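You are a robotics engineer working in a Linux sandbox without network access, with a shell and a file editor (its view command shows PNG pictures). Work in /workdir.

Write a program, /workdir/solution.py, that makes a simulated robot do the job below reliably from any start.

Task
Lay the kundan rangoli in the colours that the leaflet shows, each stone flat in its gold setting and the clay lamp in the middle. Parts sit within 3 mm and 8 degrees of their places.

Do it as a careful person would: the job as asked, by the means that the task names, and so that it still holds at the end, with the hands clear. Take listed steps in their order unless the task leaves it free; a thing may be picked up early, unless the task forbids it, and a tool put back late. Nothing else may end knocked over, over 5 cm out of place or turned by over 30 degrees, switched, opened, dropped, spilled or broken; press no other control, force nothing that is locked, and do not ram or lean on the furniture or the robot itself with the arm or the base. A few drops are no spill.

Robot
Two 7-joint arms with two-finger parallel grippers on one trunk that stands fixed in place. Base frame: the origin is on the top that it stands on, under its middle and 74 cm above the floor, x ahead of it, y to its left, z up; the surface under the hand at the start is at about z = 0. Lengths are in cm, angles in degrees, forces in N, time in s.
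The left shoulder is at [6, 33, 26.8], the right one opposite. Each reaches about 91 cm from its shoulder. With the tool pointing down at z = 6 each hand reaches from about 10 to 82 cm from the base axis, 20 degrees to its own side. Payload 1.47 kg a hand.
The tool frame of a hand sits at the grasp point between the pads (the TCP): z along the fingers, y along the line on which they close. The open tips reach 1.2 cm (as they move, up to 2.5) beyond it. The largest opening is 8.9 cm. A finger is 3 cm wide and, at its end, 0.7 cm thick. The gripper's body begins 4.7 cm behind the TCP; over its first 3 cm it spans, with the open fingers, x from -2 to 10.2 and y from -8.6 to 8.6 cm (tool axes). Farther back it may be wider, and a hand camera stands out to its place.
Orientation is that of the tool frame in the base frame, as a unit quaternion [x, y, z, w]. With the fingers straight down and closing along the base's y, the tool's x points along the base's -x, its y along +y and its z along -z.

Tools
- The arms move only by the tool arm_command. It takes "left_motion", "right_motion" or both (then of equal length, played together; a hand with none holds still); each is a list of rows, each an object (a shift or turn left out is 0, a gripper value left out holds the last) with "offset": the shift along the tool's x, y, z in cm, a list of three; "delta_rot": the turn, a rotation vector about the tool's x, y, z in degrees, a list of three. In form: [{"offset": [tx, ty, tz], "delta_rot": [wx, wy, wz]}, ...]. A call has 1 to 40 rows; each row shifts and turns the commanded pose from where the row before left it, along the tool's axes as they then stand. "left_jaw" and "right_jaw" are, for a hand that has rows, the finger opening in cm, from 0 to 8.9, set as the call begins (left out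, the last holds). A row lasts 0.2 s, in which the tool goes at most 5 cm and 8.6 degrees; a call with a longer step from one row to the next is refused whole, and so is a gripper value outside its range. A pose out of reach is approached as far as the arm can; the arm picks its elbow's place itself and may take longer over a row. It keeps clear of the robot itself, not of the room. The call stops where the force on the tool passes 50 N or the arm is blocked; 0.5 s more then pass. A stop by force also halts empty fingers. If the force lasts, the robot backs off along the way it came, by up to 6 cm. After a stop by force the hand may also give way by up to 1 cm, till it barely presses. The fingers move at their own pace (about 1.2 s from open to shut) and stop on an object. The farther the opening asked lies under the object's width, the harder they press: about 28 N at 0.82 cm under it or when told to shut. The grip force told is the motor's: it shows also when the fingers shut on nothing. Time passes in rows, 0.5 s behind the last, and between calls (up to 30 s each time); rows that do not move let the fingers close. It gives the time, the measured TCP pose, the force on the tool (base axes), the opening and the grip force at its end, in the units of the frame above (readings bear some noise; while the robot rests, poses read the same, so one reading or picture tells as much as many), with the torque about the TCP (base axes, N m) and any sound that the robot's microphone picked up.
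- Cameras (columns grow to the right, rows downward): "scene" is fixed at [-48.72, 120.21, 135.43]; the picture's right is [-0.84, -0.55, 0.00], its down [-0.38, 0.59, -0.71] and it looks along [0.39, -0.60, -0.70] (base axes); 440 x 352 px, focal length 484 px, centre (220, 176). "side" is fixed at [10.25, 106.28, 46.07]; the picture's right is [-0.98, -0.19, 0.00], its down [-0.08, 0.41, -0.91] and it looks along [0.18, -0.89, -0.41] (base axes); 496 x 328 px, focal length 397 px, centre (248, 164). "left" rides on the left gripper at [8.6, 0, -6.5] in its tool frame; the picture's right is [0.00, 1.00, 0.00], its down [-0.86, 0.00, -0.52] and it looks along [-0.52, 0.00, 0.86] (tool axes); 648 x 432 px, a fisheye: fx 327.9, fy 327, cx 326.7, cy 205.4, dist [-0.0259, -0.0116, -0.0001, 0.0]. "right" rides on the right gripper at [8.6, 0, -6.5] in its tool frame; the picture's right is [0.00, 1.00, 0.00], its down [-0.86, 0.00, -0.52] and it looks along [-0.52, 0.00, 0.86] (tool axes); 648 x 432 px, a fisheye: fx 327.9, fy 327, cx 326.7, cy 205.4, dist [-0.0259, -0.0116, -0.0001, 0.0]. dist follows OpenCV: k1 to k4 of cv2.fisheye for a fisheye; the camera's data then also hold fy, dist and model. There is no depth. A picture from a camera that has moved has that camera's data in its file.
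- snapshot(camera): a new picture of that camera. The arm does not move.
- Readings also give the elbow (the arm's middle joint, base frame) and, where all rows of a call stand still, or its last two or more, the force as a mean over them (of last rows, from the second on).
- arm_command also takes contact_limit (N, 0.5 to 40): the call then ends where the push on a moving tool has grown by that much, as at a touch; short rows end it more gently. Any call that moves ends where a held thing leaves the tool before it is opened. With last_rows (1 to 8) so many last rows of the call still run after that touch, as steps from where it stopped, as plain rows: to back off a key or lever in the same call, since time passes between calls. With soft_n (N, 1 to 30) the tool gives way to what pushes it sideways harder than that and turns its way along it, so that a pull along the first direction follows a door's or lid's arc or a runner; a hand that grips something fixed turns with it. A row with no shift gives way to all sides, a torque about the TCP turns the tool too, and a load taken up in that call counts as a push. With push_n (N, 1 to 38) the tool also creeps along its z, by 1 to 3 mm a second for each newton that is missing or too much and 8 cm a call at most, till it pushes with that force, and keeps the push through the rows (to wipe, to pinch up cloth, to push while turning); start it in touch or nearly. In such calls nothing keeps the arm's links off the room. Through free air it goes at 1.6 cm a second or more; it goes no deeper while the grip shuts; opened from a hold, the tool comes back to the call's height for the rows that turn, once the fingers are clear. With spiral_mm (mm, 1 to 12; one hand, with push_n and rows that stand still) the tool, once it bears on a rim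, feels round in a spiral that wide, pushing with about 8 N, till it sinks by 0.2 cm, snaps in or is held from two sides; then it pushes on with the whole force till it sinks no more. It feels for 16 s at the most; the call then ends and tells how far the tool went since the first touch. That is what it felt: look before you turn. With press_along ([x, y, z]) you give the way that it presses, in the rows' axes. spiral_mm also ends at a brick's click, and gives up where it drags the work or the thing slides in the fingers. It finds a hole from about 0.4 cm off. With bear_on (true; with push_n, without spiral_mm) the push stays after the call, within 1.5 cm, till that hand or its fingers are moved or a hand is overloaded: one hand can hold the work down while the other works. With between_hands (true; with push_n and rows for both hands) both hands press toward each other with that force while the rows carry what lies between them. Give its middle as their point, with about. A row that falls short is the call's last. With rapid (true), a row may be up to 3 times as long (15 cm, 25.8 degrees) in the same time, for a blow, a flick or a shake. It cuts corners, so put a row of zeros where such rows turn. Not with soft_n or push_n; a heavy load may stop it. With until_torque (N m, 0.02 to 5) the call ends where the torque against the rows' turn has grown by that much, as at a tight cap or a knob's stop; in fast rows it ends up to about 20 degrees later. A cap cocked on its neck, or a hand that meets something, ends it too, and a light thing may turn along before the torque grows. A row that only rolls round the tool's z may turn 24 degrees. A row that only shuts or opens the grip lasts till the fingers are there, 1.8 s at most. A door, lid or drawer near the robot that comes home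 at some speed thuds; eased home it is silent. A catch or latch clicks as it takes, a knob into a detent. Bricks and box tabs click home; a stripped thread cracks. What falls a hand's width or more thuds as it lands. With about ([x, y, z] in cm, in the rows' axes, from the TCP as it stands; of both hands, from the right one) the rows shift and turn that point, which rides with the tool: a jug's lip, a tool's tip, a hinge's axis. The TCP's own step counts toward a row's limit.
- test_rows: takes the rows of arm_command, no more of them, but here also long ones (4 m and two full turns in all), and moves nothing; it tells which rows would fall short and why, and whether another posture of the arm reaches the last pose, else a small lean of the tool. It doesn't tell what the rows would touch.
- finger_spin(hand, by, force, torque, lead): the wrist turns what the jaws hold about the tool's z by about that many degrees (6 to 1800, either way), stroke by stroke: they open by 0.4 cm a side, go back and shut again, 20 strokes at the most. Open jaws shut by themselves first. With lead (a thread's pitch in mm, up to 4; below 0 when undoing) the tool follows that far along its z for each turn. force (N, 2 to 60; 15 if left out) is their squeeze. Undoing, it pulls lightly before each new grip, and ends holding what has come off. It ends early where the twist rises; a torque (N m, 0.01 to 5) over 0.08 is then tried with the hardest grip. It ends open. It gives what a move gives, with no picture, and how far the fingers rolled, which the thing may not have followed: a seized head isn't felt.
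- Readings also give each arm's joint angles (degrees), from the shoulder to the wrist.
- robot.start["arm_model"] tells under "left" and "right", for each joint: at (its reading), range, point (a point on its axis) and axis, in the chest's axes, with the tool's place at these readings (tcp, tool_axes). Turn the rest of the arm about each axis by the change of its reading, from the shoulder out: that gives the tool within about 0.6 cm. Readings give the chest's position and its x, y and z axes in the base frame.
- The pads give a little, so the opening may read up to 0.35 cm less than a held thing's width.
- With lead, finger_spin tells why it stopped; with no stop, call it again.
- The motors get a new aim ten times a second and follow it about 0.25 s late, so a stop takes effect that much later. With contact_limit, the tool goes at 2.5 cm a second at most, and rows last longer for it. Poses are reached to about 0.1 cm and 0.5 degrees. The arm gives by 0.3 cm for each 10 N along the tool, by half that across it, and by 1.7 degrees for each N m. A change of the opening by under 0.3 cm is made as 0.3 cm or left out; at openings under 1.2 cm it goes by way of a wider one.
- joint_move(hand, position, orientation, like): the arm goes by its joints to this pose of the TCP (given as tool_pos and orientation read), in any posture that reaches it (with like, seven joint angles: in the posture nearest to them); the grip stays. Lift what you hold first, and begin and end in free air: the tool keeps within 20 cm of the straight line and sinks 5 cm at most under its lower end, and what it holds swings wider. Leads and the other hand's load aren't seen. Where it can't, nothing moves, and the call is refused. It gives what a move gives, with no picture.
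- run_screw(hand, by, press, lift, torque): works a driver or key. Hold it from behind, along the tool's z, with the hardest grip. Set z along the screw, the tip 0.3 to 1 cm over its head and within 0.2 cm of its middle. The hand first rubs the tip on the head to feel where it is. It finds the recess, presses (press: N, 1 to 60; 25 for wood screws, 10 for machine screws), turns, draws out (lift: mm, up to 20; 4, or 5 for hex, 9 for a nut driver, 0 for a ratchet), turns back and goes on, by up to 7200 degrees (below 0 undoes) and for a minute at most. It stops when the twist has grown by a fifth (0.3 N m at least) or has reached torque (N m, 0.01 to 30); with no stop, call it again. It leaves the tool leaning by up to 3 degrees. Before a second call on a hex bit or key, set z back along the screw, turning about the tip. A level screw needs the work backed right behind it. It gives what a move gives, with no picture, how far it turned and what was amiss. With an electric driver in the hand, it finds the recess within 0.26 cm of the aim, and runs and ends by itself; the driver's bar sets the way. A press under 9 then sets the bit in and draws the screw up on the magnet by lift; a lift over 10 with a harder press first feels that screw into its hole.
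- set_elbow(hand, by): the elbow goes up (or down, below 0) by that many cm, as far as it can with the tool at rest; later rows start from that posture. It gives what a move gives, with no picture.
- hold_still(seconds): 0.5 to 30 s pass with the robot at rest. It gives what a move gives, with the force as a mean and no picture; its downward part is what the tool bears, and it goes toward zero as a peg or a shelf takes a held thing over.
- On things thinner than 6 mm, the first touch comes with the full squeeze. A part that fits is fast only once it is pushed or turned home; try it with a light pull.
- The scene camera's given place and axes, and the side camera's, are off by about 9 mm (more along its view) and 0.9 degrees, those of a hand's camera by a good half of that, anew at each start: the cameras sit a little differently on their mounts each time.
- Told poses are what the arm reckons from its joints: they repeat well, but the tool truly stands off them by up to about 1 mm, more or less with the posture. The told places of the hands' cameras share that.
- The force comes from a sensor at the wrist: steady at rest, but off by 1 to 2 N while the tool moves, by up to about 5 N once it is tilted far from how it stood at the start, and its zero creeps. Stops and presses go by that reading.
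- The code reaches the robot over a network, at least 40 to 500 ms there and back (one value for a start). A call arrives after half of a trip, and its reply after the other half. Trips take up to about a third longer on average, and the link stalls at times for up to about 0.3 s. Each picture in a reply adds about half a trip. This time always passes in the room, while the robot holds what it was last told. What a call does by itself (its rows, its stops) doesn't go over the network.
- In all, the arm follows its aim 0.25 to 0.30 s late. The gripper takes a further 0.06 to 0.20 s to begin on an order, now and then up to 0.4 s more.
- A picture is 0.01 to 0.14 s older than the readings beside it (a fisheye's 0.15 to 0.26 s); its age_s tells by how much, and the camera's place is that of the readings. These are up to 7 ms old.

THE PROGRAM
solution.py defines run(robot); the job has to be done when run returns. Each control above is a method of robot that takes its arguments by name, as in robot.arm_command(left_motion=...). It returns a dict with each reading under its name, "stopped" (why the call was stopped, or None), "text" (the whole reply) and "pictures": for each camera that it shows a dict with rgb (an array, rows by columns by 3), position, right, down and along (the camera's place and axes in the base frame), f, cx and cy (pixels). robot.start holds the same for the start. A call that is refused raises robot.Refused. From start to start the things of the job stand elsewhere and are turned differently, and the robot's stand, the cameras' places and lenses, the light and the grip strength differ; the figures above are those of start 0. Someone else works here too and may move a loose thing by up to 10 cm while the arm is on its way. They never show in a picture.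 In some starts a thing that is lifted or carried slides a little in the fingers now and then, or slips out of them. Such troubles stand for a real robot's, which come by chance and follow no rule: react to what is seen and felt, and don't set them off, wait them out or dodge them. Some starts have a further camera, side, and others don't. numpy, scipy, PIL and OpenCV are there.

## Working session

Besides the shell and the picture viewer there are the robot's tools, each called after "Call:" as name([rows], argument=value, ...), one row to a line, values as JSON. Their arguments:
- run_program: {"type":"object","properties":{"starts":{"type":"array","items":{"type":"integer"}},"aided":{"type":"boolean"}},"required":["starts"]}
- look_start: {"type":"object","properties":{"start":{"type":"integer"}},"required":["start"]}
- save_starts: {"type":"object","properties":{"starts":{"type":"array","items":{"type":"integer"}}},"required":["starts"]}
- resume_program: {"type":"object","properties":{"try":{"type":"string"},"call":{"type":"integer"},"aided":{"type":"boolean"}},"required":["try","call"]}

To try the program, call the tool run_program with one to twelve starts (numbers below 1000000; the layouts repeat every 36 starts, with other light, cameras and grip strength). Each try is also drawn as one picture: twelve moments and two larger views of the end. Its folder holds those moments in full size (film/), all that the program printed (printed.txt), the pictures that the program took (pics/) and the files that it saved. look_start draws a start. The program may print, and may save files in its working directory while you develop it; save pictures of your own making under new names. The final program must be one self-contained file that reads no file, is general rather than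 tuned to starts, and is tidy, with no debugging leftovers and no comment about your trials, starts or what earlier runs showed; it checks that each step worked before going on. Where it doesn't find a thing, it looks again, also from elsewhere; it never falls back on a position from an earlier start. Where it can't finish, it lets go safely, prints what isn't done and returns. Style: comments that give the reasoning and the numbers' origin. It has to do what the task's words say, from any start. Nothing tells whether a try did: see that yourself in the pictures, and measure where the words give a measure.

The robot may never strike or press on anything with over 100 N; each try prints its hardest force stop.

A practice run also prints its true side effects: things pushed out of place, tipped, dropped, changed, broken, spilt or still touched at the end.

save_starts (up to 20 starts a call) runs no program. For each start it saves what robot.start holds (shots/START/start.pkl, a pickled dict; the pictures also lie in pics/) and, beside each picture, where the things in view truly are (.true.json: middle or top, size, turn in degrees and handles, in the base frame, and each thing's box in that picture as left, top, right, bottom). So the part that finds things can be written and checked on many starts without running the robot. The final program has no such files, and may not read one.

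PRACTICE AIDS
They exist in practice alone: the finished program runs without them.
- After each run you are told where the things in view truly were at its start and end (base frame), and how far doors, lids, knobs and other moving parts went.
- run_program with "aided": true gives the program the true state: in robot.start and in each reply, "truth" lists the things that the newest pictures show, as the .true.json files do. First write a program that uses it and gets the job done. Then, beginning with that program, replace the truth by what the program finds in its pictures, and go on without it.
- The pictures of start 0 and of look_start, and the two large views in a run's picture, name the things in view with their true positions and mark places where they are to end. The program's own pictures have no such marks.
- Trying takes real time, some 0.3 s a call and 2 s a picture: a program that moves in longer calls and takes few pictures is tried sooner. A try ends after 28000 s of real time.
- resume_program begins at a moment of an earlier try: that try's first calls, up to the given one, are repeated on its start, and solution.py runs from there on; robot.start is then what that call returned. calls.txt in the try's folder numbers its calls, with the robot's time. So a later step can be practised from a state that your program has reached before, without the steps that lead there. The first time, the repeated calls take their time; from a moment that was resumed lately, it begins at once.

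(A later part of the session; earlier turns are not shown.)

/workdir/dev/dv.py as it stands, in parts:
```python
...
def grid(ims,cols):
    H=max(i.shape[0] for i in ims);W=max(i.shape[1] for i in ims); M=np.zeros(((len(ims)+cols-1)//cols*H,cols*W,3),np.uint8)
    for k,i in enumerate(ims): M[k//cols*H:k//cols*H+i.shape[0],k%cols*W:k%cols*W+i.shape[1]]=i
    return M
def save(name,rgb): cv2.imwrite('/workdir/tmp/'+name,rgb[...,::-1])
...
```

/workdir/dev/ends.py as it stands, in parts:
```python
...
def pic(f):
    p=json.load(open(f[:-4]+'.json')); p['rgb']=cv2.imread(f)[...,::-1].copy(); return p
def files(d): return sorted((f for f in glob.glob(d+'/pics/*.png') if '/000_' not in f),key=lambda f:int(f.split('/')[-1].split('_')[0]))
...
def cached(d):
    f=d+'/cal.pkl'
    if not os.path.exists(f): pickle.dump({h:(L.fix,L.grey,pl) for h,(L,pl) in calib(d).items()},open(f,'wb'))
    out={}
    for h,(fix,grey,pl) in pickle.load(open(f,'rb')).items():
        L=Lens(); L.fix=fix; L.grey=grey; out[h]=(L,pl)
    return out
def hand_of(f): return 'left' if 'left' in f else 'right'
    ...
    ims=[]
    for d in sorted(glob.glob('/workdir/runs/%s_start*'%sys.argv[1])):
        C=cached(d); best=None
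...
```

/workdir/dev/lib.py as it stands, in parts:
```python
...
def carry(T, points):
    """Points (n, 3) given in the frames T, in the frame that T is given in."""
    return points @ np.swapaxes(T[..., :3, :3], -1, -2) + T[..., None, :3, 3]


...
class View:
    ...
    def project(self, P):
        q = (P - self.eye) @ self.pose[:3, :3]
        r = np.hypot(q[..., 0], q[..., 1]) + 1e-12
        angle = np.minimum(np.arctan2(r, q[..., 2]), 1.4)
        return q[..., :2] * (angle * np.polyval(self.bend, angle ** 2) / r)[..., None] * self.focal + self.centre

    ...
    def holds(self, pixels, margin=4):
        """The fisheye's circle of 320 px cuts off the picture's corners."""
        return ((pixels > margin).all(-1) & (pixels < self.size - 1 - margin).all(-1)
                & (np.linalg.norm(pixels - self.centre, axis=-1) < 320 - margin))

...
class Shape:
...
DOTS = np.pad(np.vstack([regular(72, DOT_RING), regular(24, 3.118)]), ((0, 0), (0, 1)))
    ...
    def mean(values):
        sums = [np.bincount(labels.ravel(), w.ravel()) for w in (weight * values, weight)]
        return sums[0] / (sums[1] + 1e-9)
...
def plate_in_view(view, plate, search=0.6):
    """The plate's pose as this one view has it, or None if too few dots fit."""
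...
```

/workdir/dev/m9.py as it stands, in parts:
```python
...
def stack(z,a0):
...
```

Call:
run_program(starts=[520,522,523,525,526,527,531,532,533,534,535,539])

```text
start 520: the program ran to its end; ended at 1122 s after 550 calls; force stops 0; side effects: none; picture: runs/046_start520/film.png
truly, at the start (base frame, cm): drop stone middle [32.2, -29.7, 1.9], turned 96.0 degrees; drop stone middle [36.9, 16.9, 1.9], turned -88.0 degrees; drop stone middle [28.5, -50.1, 1.0], turned -155.0 degrees; drop stone middle [28.7, 31.3, 1.9], turned 107.0 degrees; drop stone middle [20.7, 32.8, 1.9], turned 179.0 degrees; drop stone middle [46.9, 44.4, 1.0], turned 79.0 degrees; diamond stone middle [43.0, -48.4, 1.0], turned -15.0 degrees; diamond stone middle [13.8, -10.1, 1.0], turned 54.0 degrees; diamond stone middle [24.9, -30.8, 1.9], turned 117.0 degrees; diamond stone middle [28.9, 43.8, 1.0], turned 97.0 degrees; diamond stone middle [44.1, 19.4, 1.9], turned -17.0 degrees; diamond stone middle [16.9, -29.9, 1.3], turned 87.0 degrees; octagon stone middle [47.2, -38.6, 1.9], turned 15.0 degrees; octagon stone middle [13.3, -41.4, 1.0], turned -140.0 degrees; octagon stone middle [52.0, 26.2, 1.4], turned 73.0 degrees; octagon stone middle [19.5, 39.0, 1.5], turned 51.0 degrees
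truly, at the end (base frame, cm): drop stone middle [40.5, 0.5, 2.8], turned 29.0 degrees; drop stone middle [28.5, -6.5, 2.8], turned -150.0 degrees; drop stone middle [34.5, -9.9, 2.8], turned -90.0 degrees; drop stone middle [34.5, 4.0, 2.8], turned 90.0 degrees; drop stone middle [28.4, 0.5, 2.8], turned 150.0 degrees; drop stone middle [40.6, -6.4, 2.8], turned -30.0 degrees; diamond stone middle [39.8, 6.3, 2.8], turned -120.0 degrees; diamond stone middle [29.1, -12.2, 2.8], turned 60.0 degrees; diamond stone middle [39.9, -12.3, 2.8], turned 120.0 degrees; diamond stone middle [29.1, 6.3, 2.8], turned 120.0 degrees; diamond stone middle [23.7, -3.0, 2.8], turned 180.0 degrees; diamond stone middle [45.2, -3.0, 2.8], turned 0.0 degrees; octagon stone middle [34.5, -15.2, 2.8], turned 45.0 degrees; octagon stone middle [23.8, -9.2, 2.8], turned -105.0 degrees; octagon stone middle [23.9, 3.1, 2.8], turned -75.0 degrees; octagon stone middle [45.2, -9.1, 2.8], turned -75.0 degrees
Setback: no free way for the arm
Setback: the yellow octagon stands on the rim

start 522: the program ran to its end; ended at 1114 s after 531 calls; force stops 0; side effects: none; picture: runs/046_start522/film.png
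truly, at the start (base frame, cm): drop stone middle [43.9, -22.3, 1.9], turned 110.0 degrees; drop stone middle [45.5, 49.2, 1.6], turned 97.0 degrees; drop stone middle [33.5, -20.3, 1.9], turned 4.0 degrees; drop stone middle [20.6, 55.1, 1.0], turned -74.0 degrees; drop stone middle [21.0, 38.3, 1.9], turned -1.0 degrees; drop stone middle [14.2, 18.2, 1.0], turned -175.0 degrees; diamond stone middle [34.5, -33.9, 1.9], turned 154.0 degrees; diamond stone middle [37.5, -42.7, 1.0], turned -100.0 degrees; diamond stone middle [47.5, -31.1, 1.9], turned -37.0 degrees; diamond stone middle [28.7, 51.6, 1.0], turned 153.0 degrees; diamond stone middle [47.2, 25.7, 1.9], turned -116.0 degrees; diamond stone middle [17.7, -17.5, 1.4], turned -60.0 degrees; octagon stone middle [9.2, -1.7, 1.0], turned -45.0 degrees; octagon stone middle [24.6, -31.4, 1.9], turned 3.0 degrees; octagon stone middle [46.6, 40.5, 1.9], turned 94.0 degrees; octagon stone middle [6.3, 19.6, 1.0], turned 131.0 degrees
truly, at the end (base frame, cm): drop stone middle [28.5, 10.5, 2.8], turned 150.0 degrees; drop stone middle [28.5, 3.5, 2.8], turned -150.0 degrees; drop stone middle [34.5, 0.1, 2.8], turned -90.0 degrees; drop stone middle [40.5, 3.6, 2.8], turned -30.0 degrees; drop stone middle [40.5, 10.5, 2.8], turned 30.0 degrees; drop stone middle [34.5, 14.0, 2.8], turned 90.0 degrees; diamond stone middle [39.9, -2.3, 2.8], turned 120.0 degrees; diamond stone middle [45.2, 7.0, 2.8], turned 180.0 degrees; diamond stone middle [23.8, 7.1, 2.8], turned -180.0 degrees; diamond stone middle [29.2, 16.3, 2.8], turned 120.0 degrees; diamond stone middle [39.8, 16.3, 2.8], turned 60.0 degrees; diamond stone middle [29.2, -2.3, 2.8], turned -120.0 degrees; octagon stone middle [23.8, 13.2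, 2.8], turned -165.0 degrees; octagon stone middle [23.9, 0.9, 2.8], turned 30.0 degrees; octagon stone middle [45.2, 13.2, 2.8], turned -15.0 degrees; octagon stone middle [45.2, 0.8, 2.8], turned -120.0 degrees
Setback: the red drop stands on the rim
Setback: the pink octagon has moved in the fingers
Setback: the pink octagon stands on the rim

start 523: the program ran to its end; ended at 827 s after 417 calls; force stops 0; side effects: none; picture: runs/046_start523/film.png
truly, at the start (base frame, cm): drop stone middle [25.6, -41.7, 1.9], turned 129.0 degrees; drop stone middle [34.6, 19.3, 1.9], turned -142.0 degrees; drop stone middle [50.5, -31.8, 1.9], turned 89.0 degrees; drop stone middle [25.6, 32.8, 1.9], turned 69.0 degrees; drop stone middle [24.5, 44.0, 1.0], turned 138.0 degrees; drop stone middle [40.4, 27.9, 1.9], turned 19.0 degrees; diamond stone middle [22.7, -51.0, 1.0], turned -104.0 degrees; diamond stone middle [35.3, -33.1, 1.9], turned -147.0 degrees; diamond stone middle [13.5, -16.3, 1.0], turned 116.0 degrees; diamond stone middle [37.3, 43.4, 1.0], turned -115.0 degrees; diamond stone middle [12.6, 19.8, 1.0], turned -133.0 degrees; diamond stone middle [18.2, -34.2, 1.6], turned 24.0 degrees; octagon stone middle [47.9, -43.3, 1.9], turned -115.0 degrees; octagon stone middle [53.4, -47.1, 1.0], turned -59.0 degrees; octagon stone middle [50.6, 21.4, 1.9], turned -94.0 degrees; octagon stone middle [13.8, 10.2, 1.0], turned -160.0 degrees
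truly, at the end (base frame, cm): drop stone middle [40.5, 0.5, 2.8], turned 30.0 degrees; drop stone middle [28.5, -6.5, 2.8], turned -150.0 degrees; drop stone middle [34.5, -9.9, 2.8], turned -90.0 degrees; drop stone middle [34.5, 4.0, 2.8], turned 89.0 degrees; drop stone middle [28.5, 0.5, 2.8], turned 150.0 degrees; drop stone middle [40.5, -6.5, 2.8], turned -30.0 degrees; diamond stone middle [39.9, -12.3, 2.8], turned 120.0 degrees; diamond stone middle [45.2, -2.9, 2.8], turned 180.0 degrees; diamond stone middle [23.8, -3.0, 2.8], turned 0.0 degrees; diamond stone middle [29.2, 6.2, 2.8], turned -60.0 degrees; diamond stone middle [39.9, 6.3, 2.8], turned -120.0 degrees; diamond stone middle [29.2, -12.2, 2.8], turned 60.0 degrees; octagon stone middle [23.8, 3.2, 2.8], turned -31.0 degrees; octagon stone middle [23.8, -9.2, 2.8], turned -150.0 degrees; octagon stone middle [45.2, 3.1, 2.8], turned -150.0 degrees; octagon stone middle [34.5, 9.4, 2.8], turned 180.0 degrees

start 525: the program ran to its end; ended at 1076 s after 560 calls; force stops 0; side effects: none; picture: runs/046_start525/film.png
truly, at the start (base frame, cm): drop stone middle [52.7, -20.7, 1.5], turned -129.0 degrees; drop stone middle [45.3, 46.2, 1.9], turned 4.0 degrees; drop stone middle [25.2, -19.6, 1.9], turned 10.0 degrees; drop stone middle [49.0, 40.5, 1.9], turned -16.0 degrees; drop stone middle [27.5, 39.1, 1.9], turned -91.0 degrees; drop stone middle [34.4, 54.1, 1.6], turned -113.0 degrees; diamond stone middle [30.5, -8.5, 1.9], turned 89.0 degrees; diamond stone middle [34.0, -22.5, 1.9], turned -85.0 degrees; diamond stone middle [12.5, -2.8, 1.0], turned 179.0 degrees; diamond stone middle [16.4, 32.3, 1.0], turned 137.0 degrees; diamond stone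 middle [37.0, 44.9, 1.9], turned 165.0 degrees; diamond stone middle [11.9, -19.1, 1.0], turned 85.0 degrees; octagon stone middle [43.4, -7.2, 1.9], turned -122.0 degrees; octagon stone middle [25.3, -13.5, 1.9], turned 151.0 degrees; octagon stone middle [43.8, 59.8, 1.0], turned 41.0 degrees; octagon stone middle [16.8, 51.4, 1.3], turned 89.0 degrees
truly, at the end (base frame, cm): drop stone middle [34.4, 5.1, 2.8], turned -90.0 degrees; drop stone middle [40.4, 8.6, 2.8], turned -30.0 degrees; drop stone middle [28.4, 15.5, 2.8], turned 150.0 degrees; drop stone middle [28.5, 8.6, 2.8], turned -150.0 degrees; drop stone middle [40.5, 15.5, 2.8], turned 30.0 degrees; drop stone middle [34.5, 19.0, 2.8], turned 89.0 degrees; diamond stone middle [23.8, 12.1, 2.8], turned 0.0 degrees; diamond stone middle [29.1, 2.7, 2.8], turned -120.0 degrees; diamond stone middle [39.8, 2.8, 2.8], turned -61.0 degrees; diamond stone middle [45.2, 12.0, 2.8], turned 0.0 degrees; diamond stone middle [39.8, 21.3, 2.8], turned -120.0 degrees; diamond stone middle [29.2, 21.3, 2.8], turned -60.0 degrees; octagon stone middle [34.4, -0.3, 2.8], turned -45.0 degrees; octagon stone middle [23.8, 5.9, 2.8], turned 75.0 degrees; octagon stone middle [45.1, 18.2, 2.8], turned -105.0 degrees; octagon stone middle [45.1, 5.9, 2.8], turned -30.0 degrees
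Setback: the red drop stands on the rim
Setback: the arm did not arrive: stopped (left hand): the held thing left the tool; the commanded pose is now the measured one
Setback: the red drop is not in the fingers
Setback: something has come to lie in the fingers' way
Setback: the green drop is not in the fingers
Setback: the green drop stands on the rim

start 526: the program ran to its end; ended at 1024 s after 455 calls; force stops 0; side effects: none; picture: runs/046_start526/film.png
truly, at the start (base frame, cm): drop stone middle [43.0, -45.5, 1.5], turned 41.0 degrees; drop stone middle [32.8, 20.8, 1.9], turned 149.0 degrees; drop stone middle [18.0, -30.0, 1.6], turned -56.0 degrees; drop stone middle [35.8, 45.3, 1.0], turned -2.0 degrees; drop stone middle [14.3, 11.2, 1.0], turned -39.0 degrees; drop stone middle [49.9, 36.0, 1.9], turned 100.0 degrees; diamond stone middle [34.3, -23.1, 1.9], turned 88.0 degrees; diamond stone middle [32.1, -51.6, 1.0], turned -131.0 degrees; diamond stone middle [52.5, -30.6, 1.5], turned 171.0 degrees; diamond stone middle [19.5, 33.4, 1.9], turned 73.0 degrees; diamond stone middle [48.0, 24.5, 1.9], turned 29.0 degrees; diamond stone middle [48.5, -36.7, 1.9], turned -154.0 degrees; octagon stone middle [38.9, -24.8, 1.9], turned 110.0 degrees; octagon stone middle [7.3, -42.4, 1.0], turned -51.0 degrees; octagon stone middle [35.8, 29.9, 1.9], turned -30.0 degrees; octagon stone middle [47.8, 15.0, 1.9], turned 97.0 degrees
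truly, at the end (base frame, cm): drop stone middle [40.5, 0.4, 2.8], turned 30.0 degrees; drop stone middle [28.5, -6.5, 2.8], turned -150.0 degrees; drop stone middle [34.5, -9.9, 2.8], turned -90.0 degrees; drop stone middle [34.5, 4.0, 2.8], turned 90.0 degrees; drop stone middle [28.4, 0.5, 2.8], turned 150.0 degrees; drop stone middle [40.5, -6.5, 2.8], turned -30.0 degrees; diamond stone middle [39.9, -12.3, 2.8], turned -60.0 degrees; diamond stone middle [29.1, -12.3, 2.8], turned -120.0 degrees; diamond stone middle [23.8, -3.0, 2.8], turned -1.0 degrees; diamond stone middle [29.2, 6.2, 2.8], turned 120.0 degrees; diamond stone middle [39.9, 6.3, 2.8], turned 60.0 degrees; diamond stone middle [45.2, -3.0, 2.8], turned -180.0 degrees; octagon stone middle [34.5, -15.3, 2.8], turned 45.0 degrees; octagon stone middle [45.2, -9.1, 2.8], turned -120.0 degrees; octagon stone middle [45.1, 3.2, 2.8], turned 75.0 degrees; octagon stone middle [34.5, 9.3, 2.8], turned 135.0 degrees

start 527: the program ran to its end; ended at 983 s after 481 calls; force stops 0; side effects: none; picture: runs/046_start527/film.png
truly, at the start (base frame, cm): drop stone middle [24.3, -48.7, 1.0], turned 136.0 degrees; drop stone middle [35.7, 29.9, 1.9], turned 12.0 degrees; drop stone middle [30.2, -31.6, 1.9], turned 26.0 degrees; drop stone middle [48.4, 28.5, 1.9], turned -165.0 degrees; drop stone middle [18.8, 16.1, 1.9], turned -25.0 degrees; drop stone middle [27.7, 18.4, 1.9], turned -56.0 degrees; diamond stone middle [38.6, -25.5, 1.9], turned 83.0 degrees; diamond stone middle [16.8, -31.1, 1.3], turned 110.0 degrees; diamond stone middle [50.9, -35.8, 1.9], turned -51.0 degrees; diamond stone middle [42.5, 44.6, 1.0], turned 43.0 degrees; diamond stone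 middle [44.1, 16.6, 1.9], turned 92.0 degrees; diamond stone middle [49.9, -29.8, 1.9], turned 1.0 degrees; octagon stone middle [38.2, -20.3, 1.9], turned 1.0 degrees; octagon stone middle [9.8, -42.9, 1.0], turned 23.0 degrees; octagon stone middle [4.5, 19.9, 1.0], turned -87.0 degrees; octagon stone middle [35.8, 19.7, 1.9], turned 36.0 degrees
truly, at the end (base frame, cm): drop stone middle [40.5, 0.4, 2.8], turned 30.0 degrees; drop stone middle [40.5, -6.5, 2.8], turned -30.0 degrees; drop stone middle [34.5, -9.9, 2.8], turned -90.0 degrees; drop stone middle [34.5, 3.9, 2.8], turned 90.0 degrees; drop stone middle [28.5, 0.4, 2.8], turned 150.0 degrees; drop stone middle [28.5, -6.5, 2.8], turned -150.0 degrees; diamond stone middle [39.9, -12.3, 2.8], turned -60.0 degrees; diamond stone middle [29.2, -12.3, 2.8], turned -120.0 degrees; diamond stone middle [23.8, -3.0, 2.8], turned 0.0 degrees; diamond stone middle [29.2, 6.2, 2.8], turned 120.0 degrees; diamond stone middle [39.8, 6.2, 2.8], turned 60.0 degrees; diamond stone middle [45.2, -3.0, 2.8], turned 180.0 degrees; octagon stone middle [45.2, 3.1, 2.8], turned 30.0 degrees; octagon stone middle [45.2, -9.1, 2.8], turned 105.0 degrees; octagon stone middle [23.8, 3.1, 2.8], turned -165.0 degrees; octagon stone middle [34.6, 9.3, 2.8], turned 45.0 degrees
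Setback: the clay lamp is not where it was measured
Setback: the clay lamp is no longer where it was
Setback: the blue diamond is no longer where it was

start 531: the program ran to its end; ended at 1045 s after 465 calls; force stops 0; side effects: none; picture: runs/046_start531/film.png
truly, at the start (base frame, cm): drop stone middle [16.3, -29.8, 1.0], turned -137.0 degrees; drop stone middle [42.6, 17.4, 1.9], turned 7.0 degrees; drop stone middle [47.9, -41.9, 1.9], turned 153.0 degrees; drop stone middle [13.5, 14.0, 1.0], turned -26.0 degrees; drop stone middle [26.4, 31.2, 1.9], turned -57.0 degrees; drop stone middle [49.0, 23.7, 1.9], turned -139.0 degrees; diamond stone middle [32.8, -22.2, 1.9], turned -84.0 degrees; diamond stone middle [26.3, -45.7, 1.5], turned -81.0 degrees; diamond stone middle [41.0, -40.5, 1.9], turned 104.0 degrees; diamond stone middle [18.4, 42.7, 1.0], turned -114.0 degrees; diamond stone middle [25.9, 43.5, 1.0], turned 58.0 degrees; diamond stone middle [8.1, -41.8, 1.0], turned 48.0 degrees; octagon stone middle [54.5, -32.0, 1.0], turned 151.0 degrees; octagon stone middle [12.7, -13.1, 1.0], turned 58.0 degrees; octagon stone middle [43.9, 39.1, 1.4], turned -120.0 degrees; octagon stone middle [19.7, 34.4, 1.9], turned 47.0 degrees
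truly, at the end (base frame, cm): drop stone middle [34.5, -10.0, 2.8], turned -89.0 degrees; drop stone middle [28.4, -6.5, 2.8], turned -150.0 degrees; drop stone middle [28.5, 0.5, 2.8], turned 150.0 degrees; drop stone middle [34.5, 3.9, 2.8], turned 90.0 degrees; drop stone middle [40.5, 0.4, 2.8], turned 30.0 degrees; drop stone middle [40.5, -6.5, 2.8], turned -30.0 degrees; diamond stone middle [39.9, -12.3, 2.8], turned -60.0 degrees; diamond stone middle [45.2, -3.0, 2.8], turned 0.0 degrees; diamond stone middle [23.8, -3.0, 2.8], turned 0.0 degrees; diamond stone middle [29.2, 6.3, 2.8], turned -60.0 degrees; diamond stone middle [39.9, 6.2, 2.8], turned 60.0 degrees; diamond stone middle [29.2, -12.3, 2.8], turned 60.0 degrees; octagon stone middle [34.5, -15.4, 2.8], turned -180.0 degrees; octagon stone middle [23.9, -9.1, 2.8], turned -15.0 degrees; octagon stone middle [23.9, 3.2, 2.8], turned -165.0 degrees; octagon stone middle [45.2, -9.2, 2.8], turned 15.0 degrees
Setback: the blue diamond is not where it was measured

start 532: the program ran to its end; ended at 1086 s after 483 calls; force stops 0; side effects: none; picture: runs/046_start532/film.png
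truly, at the start (base frame, cm): drop stone middle [33.1, -19.1, 1.9], turned -31.0 degrees; drop stone middle [28.0, 42.0, 1.9], turned 73.0 degrees; drop stone middle [26.1, -31.5, 1.9], turned 151.0 degrees; drop stone middle [30.2, 31.0, 1.9], turned 87.0 degrees; drop stone middle [30.7, 20.6, 1.9], turned -12.0 degrees; drop stone middle [44.6, 30.4, 1.9], turned -45.0 degrees; diamond stone middle [6.6, -7.7, 1.0], turned 52.0 degrees; diamond stone middle [39.2, -28.0, 1.9], turned -40.0 degrees; diamond stone middle [21.3, 52.1, 1.0], turned 77.0 degrees; diamond stone middle [9.2, 43.7, 1.0], turned -96.0 degrees; diamond stone middle [15.8, -31.9, 1.9], turned -169.0 degrees; octagon stone middle [8.5, -22.7, 1.0], turned 149.0 degrees; octagon stone middle [25.8, -37.2, 1.9], turned -98.0 degrees; octagon stone middle [37.0, 20.5, 1.9], turned 42.0 degrees; octagon stone middle [21.6, 41.5, 1.9], turned 36.0 degrees; octagon stone middle [26.7, -24.9, 1.9], turned -122.0 degrees
truly, at the end (base frame, cm): drop stone middle [29.5, -4.9, 2.8], turned -90.0 degrees; drop stone middle [23.5, -1.5, 2.8], turned -150.0 degrees; drop stone middle [35.5, 5.5, 2.8], turned 30.0 degrees; drop stone middle [29.5, 9.0, 2.8], turned 90.0 degrees; drop stone middle [23.5, 5.5, 2.8], turned 150.0 degrees; drop stone middle [35.5, -1.4, 2.8], turned -30.0 degrees; diamond stone middle [18.8, 2.0, 2.8], turned -180.0 degrees; diamond stone middle [24.2, -7.3, 2.8], turned 59.0 degrees; diamond stone middle [34.8, -7.3, 2.8], turned 120.0 degrees; diamond stone middle [40.2, 2.0, 2.8], turned 0.0 degrees; diamond stone middle [34.8, 11.2, 2.8], turned -120.0 degrees; diamond stone middle [24.1, 11.3, 2.8], turned 119.0 degrees; octagon stone middle [18.8, 8.1, 2.8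], turned 105.0 degrees; octagon stone middle [18.8, -4.2, 2.8], turned -104.0 degrees; octagon stone middle [40.1, 8.2, 2.8], turned 30.0 degrees; octagon stone middle [40.1, -4.1, 2.8], turned -165.0 degrees
Setback: the fingers did not get down to the orange diamond

start 533: the program ran to its end; ended at 1436 s after 651 calls; force stops 0; side effects: none; picture: runs/046_start533/film.png
truly, at the start (base frame, cm): drop stone middle [26.9, -26.5, 1.9], turned -142.0 degrees; drop stone middle [15.0, 38.6, 1.0], turned 3.0 degrees; drop stone middle [40.6, -49.9, 1.0], turned 92.0 degrees; drop stone middle [42.4, 46.4, 1.0], turned 89.0 degrees; drop stone middle [39.7, 34.2, 1.9], turned 91.0 degrees; drop stone middle [14.6, 9.7, 1.0], turned 155.0 degrees; diamond stone middle [25.2, -38.6, 1.9], turned -178.0 degrees; diamond stone middle [42.4, -38.3, 1.9], turned -62.0 degrees; diamond stone middle [49.4, -36.3, 1.9], turned 6.0 degrees; diamond stone middle [49.9, 36.1, 1.9], turned 95.0 degrees; diamond stone middle [47.3, 21.6, 1.9], turned -24.0 degrees; diamond stone middle [31.7, -33.5, 1.9], turned -55.0 degrees; octagon stone middle [45.1, -30.3, 1.9], turned 81.0 degrees; octagon stone middle [15.2, -44.3, 1.0], turned -148.0 degrees; octagon stone middle [25.1, 24.6, 1.9], turned 5.0 degrees; octagon stone middle [10.6, 21.6, 1.0], turned -92.0 degrees
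truly, at the end (base frame, cm): drop stone middle [34.5, -9.9, 2.8], turned -90.0 degrees; drop stone middle [40.5, -6.5, 2.8], turned -30.0 degrees; drop stone middle [28.4, 0.5, 2.8], turned 150.0 degrees; drop stone middle [34.4, 3.9, 2.8], turned 90.0 degrees; drop stone middle [40.5, 0.5, 2.8], turned 30.0 degrees; drop stone middle [28.4, -6.5, 2.8], turned -150.0 degrees; diamond stone middle [23.8, -3.1, 2.8], turned -1.0 degrees; diamond stone middle [45.1, -3.0, 2.8], turned 0.0 degrees; diamond stone middle [39.8, -12.3, 2.8], turned -60.0 degrees; diamond stone middle [29.0, 6.3, 2.8], turned 120.0 degrees; diamond stone middle [39.7, 6.3, 2.8], turned -120.0 degrees; diamond stone middle [29.1, -12.3, 2.8], turned -120.0 degrees; octagon stone middle [34.5, -15.3, 2.8], turned 180.0 degrees; octagon stone middle [23.8, -9.2, 2.8], turned -150.0 degrees; octagon stone middle [45.1, 3.2, 2.8], turned 75.0 degrees; octagon stone middle [45.1, -9.1, 2.8], turned 150.0 degrees
Setback: the red drop stands on the rim
Setback: the red drop is not in the fingers
Setback: the red drop stands on the rim
Setback: the red drop stands on the rim
Setback: the blue diamond has moved in the fingers
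Setback: the blue diamond stands on the rim
Setback: the blue diamond has moved in the fingers

start 534: the program ran to its end; ended at 1217 s after 564 calls; force stops 0; side effects: none; picture: runs/046_start534/film.png
truly, at the start (base frame, cm): drop stone middle [45.2, -17.2, 1.9], turned -179.0 degrees; drop stone middle [20.1, 42.5, 1.9], turned -150.0 degrees; drop stone middle [10.6, -10.0, 1.0], turned -120.0 degrees; drop stone middle [31.1, 54.2, 1.0], turned -137.0 degrees; drop stone middle [16.7, 29.5, 1.5], turned 169.0 degrees; drop stone middle [39.2, 26.5, 1.9], turned 138.0 degrees; diamond stone middle [37.3, -42.8, 1.0], turned -5.0 degrees; diamond stone middle [54.1, -18.5, 1.0], turned 96.0 degrees; diamond stone middle [20.0, -35.8, 1.4], turned 57.0 degrees; diamond stone middle [50.5, 35.2, 1.9], turned -82.0 degrees; diamond stone middle [48.5, 43.1, 1.9], turned -173.0 degrees; diamond stone middle [17.8, -19.8, 1.5], turned -98.0 degrees; octagon stone middle [25.1, -32.9, 1.9], turned 15.0 degrees; octagon stone middle [10.9, -22.7, 1.0], turned -175.0 degrees; octagon stone middle [24.7, 31.9, 1.9], turned -51.0 degrees; octagon stone middle [11.0, 46.4, 1.0], turned 145.0 degrees
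truly, at the end (base frame, cm): drop stone middle [28.5, 10.5, 2.8], turned 150.0 degrees; drop stone middle [28.5, 3.5, 2.8], turned -150.0 degrees; drop stone middle [40.5, 10.5, 2.8], turned 30.0 degrees; drop stone middle [40.5, 3.5, 2.8], turned -30.0 degrees; drop stone middle [34.5, 0.1, 2.8], turned -90.0 degrees; drop stone middle [34.5, 14.0, 2.8], turned 90.0 degrees; diamond stone middle [23.8, 7.0, 2.8], turned -1.0 degrees; diamond stone middle [29.2, 16.2, 2.8], turned 120.0 degrees; diamond stone middle [39.9, -2.2, 2.8], turned 120.0 degrees; diamond stone middle [45.2, 7.0, 2.8], turned 180.0 degrees; diamond stone middle [39.9, 16.3, 2.8], turned 60.0 degrees; diamond stone middle [29.2, -2.3, 2.8], turned -121.0 degrees; octagon stone middle [34.5, -5.3, 2.8], turned 90.0 degrees; octagon stone middle [23.8, 0.8, 2.8], turned 77.0 degrees; octagon stone middle [45.1, 13.1, 2.8], turned 165.0 degrees; octagon stone middle [45.2, 0.8, 2.8], turned -165.0 degrees
Setback: the pink octagon stands on the rim

start 535: the program ran to its end; ended at 980 s after 447 calls; force stops 0; side effects: none; picture: runs/046_start535/film.png
truly, at the start (base frame, cm): drop stone middle [47.4, -31.7, 1.9], turned -63.0 degrees; drop stone middle [39.7, 45.3, 1.0], turned -174.0 degrees; drop stone middle [46.5, -39.3, 1.9], turned 47.0 degrees; drop stone middle [28.6, 17.8, 1.9], turned -115.0 degrees; drop stone middle [17.0, 21.6, 1.4], turned 124.0 degrees; drop stone middle [49.2, 27.0, 1.9], turned -157.0 degrees; diamond stone middle [26.1, -32.4, 1.9], turned -104.0 degrees; diamond stone middle [17.9, -23.4, 1.4], turned 60.0 degrees; diamond stone middle [21.7, -42.6, 1.9], turned 114.0 degrees; diamond stone middle [45.0, 17.9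, 1.9], turned -104.0 degrees; diamond stone middle [9.2, 12.4, 1.0], turned -139.0 degrees; diamond stone middle [25.1, -23.3, 1.9], turned -125.0 degrees; octagon stone middle [19.3, -36.4, 1.9], turned -176.0 degrees; octagon stone middle [2.5, -17.9, 1.0], turned -55.0 degrees; octagon stone middle [24.9, 46.0, 1.0], turned 134.0 degrees; octagon stone middle [41.7, 34.1, 1.9], turned 1.0 degrees
truly, at the end (base frame, cm): drop stone middle [34.5, -9.9, 2.8], turned -90.0 degrees; drop stone middle [34.5, 4.0, 2.8], turned 90.0 degrees; drop stone middle [40.5, 0.5, 2.8], turned 30.0 degrees; drop stone middle [28.5, -6.5, 2.8], turned -150.0 degrees; drop stone middle [28.5, 0.5, 2.8], turned 150.0 degrees; drop stone middle [40.5, -6.5, 2.8], turned -30.0 degrees; diamond stone middle [23.8, -3.0, 2.8], turned 0.0 degrees; diamond stone middle [45.2, -3.0, 2.8], turned 180.0 degrees; diamond stone middle [39.9, 6.3, 2.8], turned 60.0 degrees; diamond stone middle [29.1, 6.2, 2.8], turned -60.0 degrees; diamond stone middle [39.8, -12.3, 2.8], turned 120.0 degrees; diamond stone middle [29.2, -12.3, 2.8], turned -120.0 degrees; octagon stone middle [23.9, 3.1, 2.8], turned -76.0 degrees; octagon stone middle [45.2, -9.1, 2.8], turned -165.0 degrees; octagon stone middle [45.1, 3.1, 2.8], turned 165.0 degrees; octagon stone middle [23.9, -9.2, 2.8], turned -150.0 degrees
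Setback: the fingers did not get down to the yellow octagon

start 539: the program ran to its end; ended at 957 s after 417 calls; force stops 0; side effects: none; picture: runs/046_start539/film.png
truly, at the start (base frame, cm): drop stone middle [42.3, -29.0, 1.9], turned 112.0 degrees; drop stone middle [26.1, 44.8, 1.9], turned -15.0 degrees; drop stone middle [35.9, -35.5, 1.5], turned -74.0 degrees; drop stone middle [39.5, 44.4, 1.9], turned -88.0 degrees; drop stone middle [46.5, 46.3, 1.9], turned 167.0 degrees; drop stone middle [24.8, 37.6, 1.9], turned 115.0 degrees; diamond stone middle [40.5, -15.8, 1.9], turned 99.0 degrees; diamond stone middle [19.7, -12.5, 1.9], turned 65.0 degrees; diamond stone middle [24.8, -42.4, 1.0], turned -31.0 degrees; diamond stone middle [13.9, 21.9, 1.0], turned -49.0 degrees; diamond stone middle [48.0, 26.0, 1.9], turned -104.0 degrees; diamond stone middle [58.9, -19.8, 1.0], turned 114.0 degrees; octagon stone middle [12.2, -1.6, 1.0], turned -108.0 degrees; octagon stone middle [33.9, -27.0, 1.9], turned -143.0 degrees; octagon stone middle [48.9, 33.5, 1.9], turned 132.0 degrees; octagon stone middle [48.2, 40.6, 1.9], turned 93.0 degrees
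truly, at the end (base frame, cm): drop stone middle [34.5, 0.1, 2.8], turned -90.0 degrees; drop stone middle [40.5, 3.5, 2.8], turned -30.0 degrees; drop stone middle [40.5, 10.5, 2.8], turned 30.0 degrees; drop stone middle [28.5, 3.5, 2.8], turned -150.0 degrees; drop stone middle [28.5, 10.4, 2.8], turned 150.0 degrees; drop stone middle [34.5, 13.9, 2.8], turned 90.0 degrees; diamond stone middle [39.8, -2.3, 2.8], turned -59.0 degrees; diamond stone middle [29.2, -2.3, 2.8], turned -119.0 degrees; diamond stone middle [23.8, 7.0, 2.8], turned 0.0 degrees; diamond stone middle [29.2, 16.3, 2.8], turned -60.0 degrees; diamond stone middle [39.9, 16.3, 2.8], turned -120.0 degrees; diamond stone middle [45.3, 7.0, 2.8], turned 0.0 degrees; octagon stone middle [23.8, 13.1, 2.8], turned -164.0 degrees; octagon stone middle [45.2, 0.8, 2.8], turned 15.0 degrees; octagon stone middle [45.2, 13.1, 2.8], turned 120.0 degrees; octagon stone middle [34.5, 19.3, 2.8], turned 90.0 degrees
Setback: the clay lamp is no longer where it was
```

```bash
cd /workdir; grep -l "Not done" runs/04[56]_start*/printed.txt; ls runs/046_start520 runs/046_start520/film; ls runs/046_start520/pics | tail -12; cd dev; timeout 560 python3 ends.py 046
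```

```text
runs/046_start520:
calls.txt
film
film.png
pics
printed.txt
solution.py

runs/046_start520/film:
00_0s.png
01_42s.png
02_88s.png
03_132s.png
04_193s.png
05_273s.png
06_345s.png
07_479s.png
08_673s.png
09_833s.png
10_978s.png
11_1122s.png
593_left.json
593_left.png
595_left.json
595_left.png
597_left.json
597_left.png
599_left.json
599_left.png
601_left.json
601_left.png
604_right.json
604_right.png
046_start520 601_left.png lamp off 0.06 score 0.97 grey [1.16 1.01 0.82] 
046_start522 583_left.png lamp off 0.05 score 0.96 grey [1.17 0.99 0.84] 
046_start523 467_right.png lamp off 0.07 score 0.97 grey [1.19 1.01 0.8 ] 
046_start525 613_left.png lamp off 0.05 score 0.93 grey [1.16 1.02 0.82] 
046_start526 503_left.png lamp off 0.06 score 0.98 grey [1.15 1.01 0.84] 
046_start527 533_left.png lamp off 0.06 score 0.97 grey [1.14 1.02 0.84] 
046_start531 515_left.png lamp off 0.05 score 0.97 grey [1.17 1.01 0.81] 
046_start532 533_left.png lamp off 0.03 score 0.96 grey [1.19 1.   0.81] 
046_start533 709_left.png lamp off 0.06 score 0.85 grey [1.15 1.   0.84] 
046_start534 620_left.png lamp off 0.05 score 0.97 grey [1.18 1.01 0.81] 
046_start535 498_left.png lamp off 0.05 score 0.97 grey [1.17 1.01 0.83] 
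046_start539 467_left.png lamp off 0.07 score 0.98 grey [1.19 1.   0.81] 
```

View /workdir/tmp/ends.png

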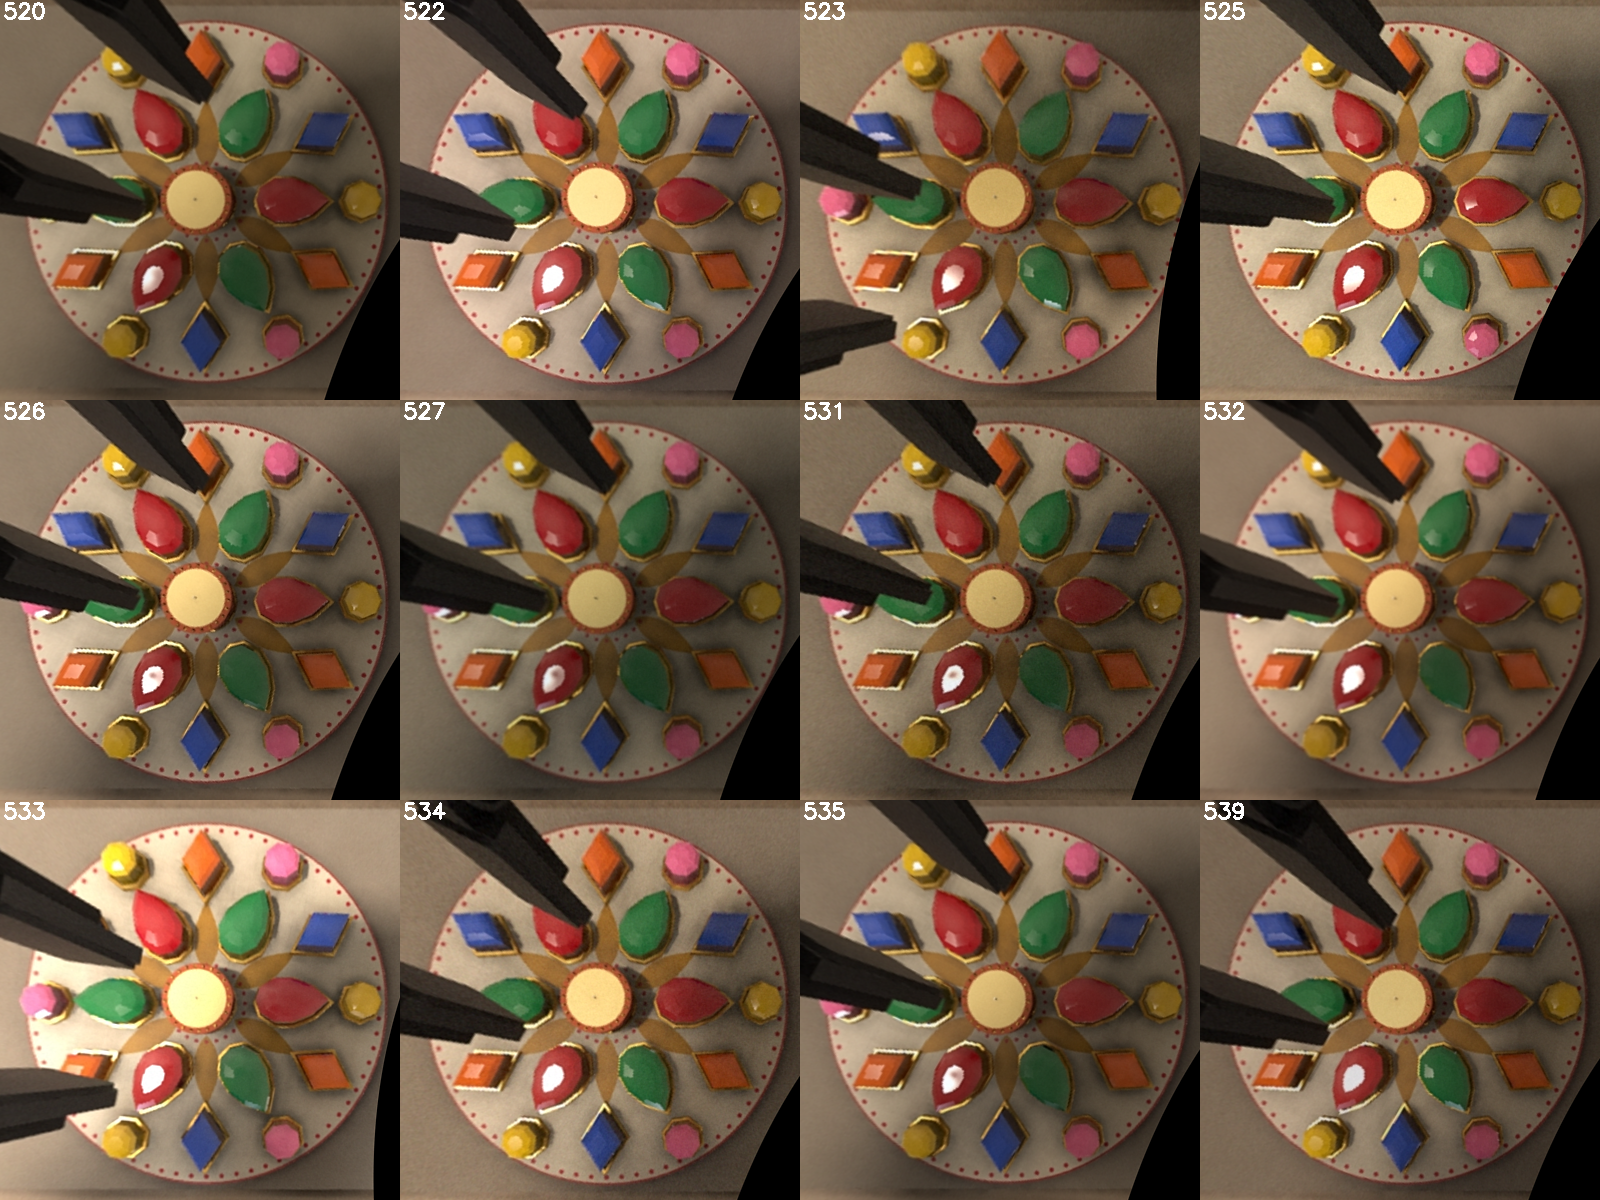

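View /workdir/runs/046_start533/film.png

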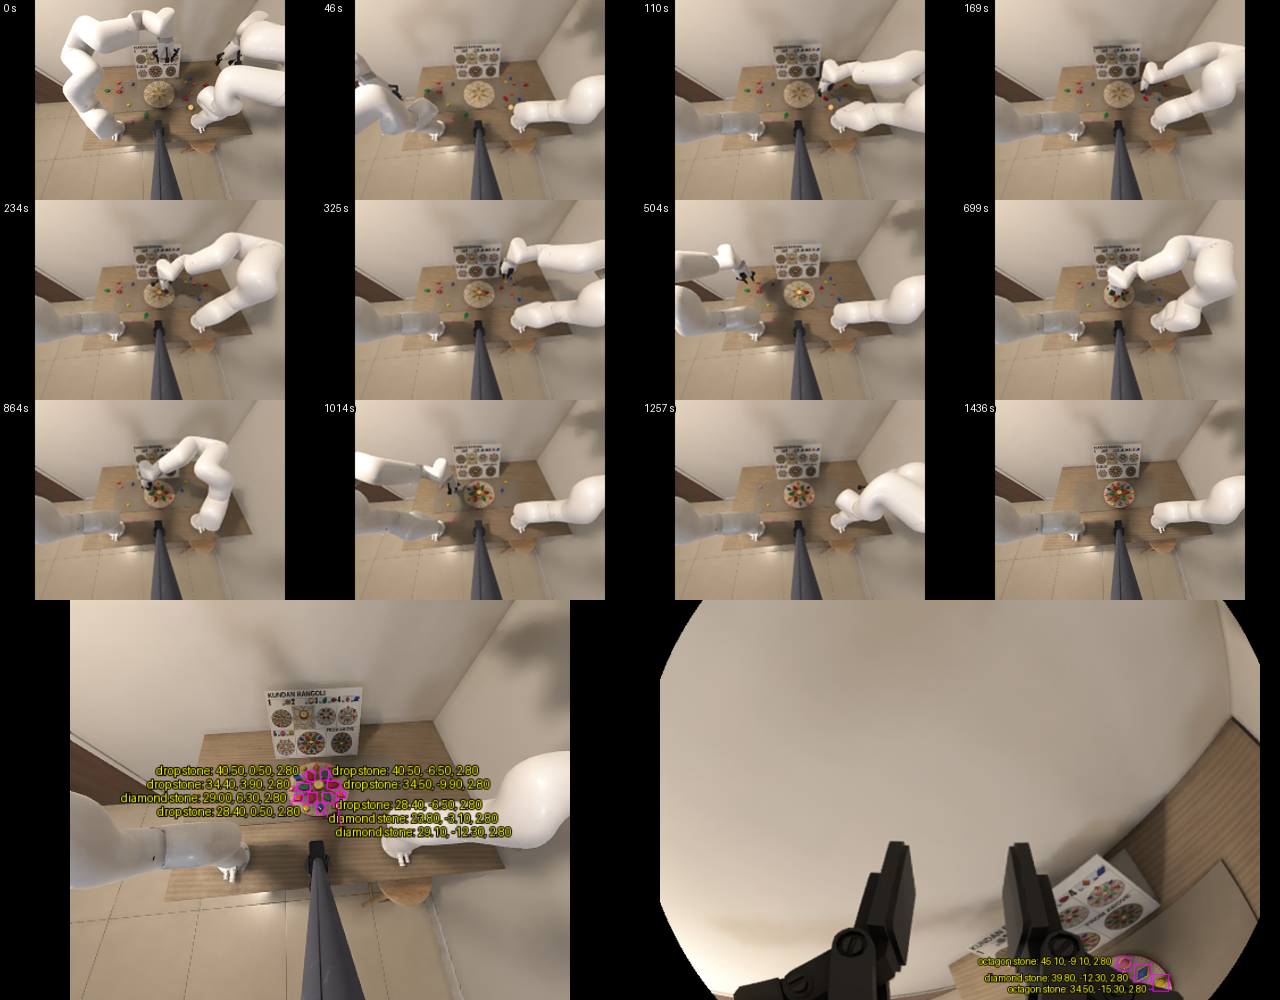

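```bash
cd /workdir/dev; cat > ends2.py <<'EOF'
"""montage of the plate at the end from the second-last view that shows it (fingers over other stones)"""
from ends import *
for run in sys.argv[1:]:
    ims=[]
    for d in sorted(glob.glob('/workdir/runs/%s_start*'%run)):
        C=cached(d); found=[]
        for f in files(d)[::-1][:8]:
            L,pl=C[hand_of(f)]; v=View(pic(f),L)
            if np.linalg.norm(v.eye[:2]-pl[:2,3])<16 and v.eye[2]>20 and v.holds(v.project(carry(pl,DOTS))).mean()>.75: found.append((v,pl,f))
        print(d.split('/')[-1],[(f.split('/')[-1],np.round(v.eye,0).tolist()) for v,pl,f in found])
        g=np.linspace(15,-15,400); P=np.stack([*np.meshgrid(g,g,indexing='ij'),np.full((400,400),1.6)],-1)
        R=[]
        for v,pl,f in found[:3]:
            p2=plate_in_view(v,pl); pl=pl if p2 is None else p2
            R.append(cv2.remap(v.picture['rgb'],v.project(carry(pl,P)).astype(np.float32),None,cv2.INTER_CUBIC))
        if not R: continue
        # the last view, with what the fingers hide there filled in from the views before it
        im=R[0].copy()
        dark=lambda a: cv2.dilate(cv2.morphologyEx(((a.max(-1)<75)&(np.ptp(a,axis=-1)<22)).astype(np.uint8),cv2.MORPH_OPEN,np.ones((5,5))),np.ones((17,17)))>0
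        hid=dark(im)
        for r in R[1:]:
            ok=hid&~dark(r); im[ok]=r[ok]; hid&=~ok
        cv2.putText(im,d.split('start')[-1],(3,18),0,.7,(255,255,255),2); ims.append(im)
    save('ends2_%s.png'%run,grid(ims,4))
EOF
timeout 560 python3 ends2.py 045 046
```

```text
045_start505 [('492_left.png', [30.0, 0.0, 26.0]), ('490_left.png', [33.0, 15.0, 26.0])]
045_start507 [('586_right.png', [29.0, -9.0, 27.0]), ('584_right.png', [29.0, 2.0, 27.0])]
045_start508 [('698_left.png', [31.0, 0.0, 26.0]), ('696_left.png', [32.0, 14.0, 26.0])]
045_start510 [('531_right.png', [27.0, -10.0, 27.0]), ('529_right.png', [26.0, 4.0, 27.0])]
045_start511 [('629_left.png', [30.0, 0.0, 26.0]), ('627_left.png', [33.0, 15.0, 26.0])]
045_start513 [('718_left.png', [31.0, 0.0, 25.0]), ('715_left.png', [32.0, 14.0, 25.0])]
045_start514 [('531_left.png', [30.0, 0.0, 26.0]), ('529_left.png', [33.0, 15.0, 26.0])]
045_start515 [('600_left.png', [30.0, 0.0, 26.0]), ('598_left.png', [33.0, 15.0, 26.0])]
045_start516 [('551_left.png', [30.0, 1.0, 25.0]), ('549_left.png', [33.0, 15.0, 25.0])]
045_start517 [('607_left.png', [32.0, 4.0, 26.0]), ('604_left.png', [32.0, 20.0, 26.0])]
045_start518 [('594_left.png', [31.0, 0.0, 26.0]), ('592_left.png', [32.0, 15.0, 26.0])]
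045_start519 [('522_left.png', [30.0, -0.0, 26.0]), ('520_left.png', [33.0, 15.0, 26.0])]
046_start520 [('601_left.png', [33.0, -10.0, 26.0]), ('599_left.png', [32.0, 4.0, 26.0])]
046_start522 [('583_left.png', [30.0, -0.0, 25.0]), ('581_left.png', [32.0, 15.0, 25.0])]
046_start523 [('467_right.png', [29.0, -9.0, 25.0]), ('465_right.png', [32.0, 5.0, 25.0])]
046_start525 [('613_left.png', [33.0, 5.0, 24.0]), ('611_left.png', [33.0, 19.0, 24.0])]
046_start526 [('503_left.png', [32.0, -11.0, 26.0]), ('501_left.png', [33.0, 5.0, 26.0])]
046_start527 [('533_left.png', [32.0, -10.0, 26.0]), ('531_left.png', [33.0, 5.0, 26.0])]
046_start531 [('515_left.png', [32.0, -11.0, 26.0]), ('512_left.png', [33.0, 5.0, 26.0])]
046_start532 [('533_left.png', [27.0, -6.0, 26.0]), ('530_left.png', [27.0, 10.0, 26.0])]
046_start533 [('709_left.png', [31.0, -10.0, 25.0]), ('707_left.png', [30.0, 4.0, 25.0])]
046_start534 [('620_left.png', [30.0, -1.0, 27.0]), ('618_left.png', [32.0, 15.0, 27.0])]
046_start535 [('498_left.png', [32.0, -11.0, 26.0]), ('496_left.png', [33.0, 5.0, 26.0])]
046_start539 [('467_left.png', [31.0, -0.0, 26.0]), ('464_left.png', [32.0, 15.0, 26.0])]
```

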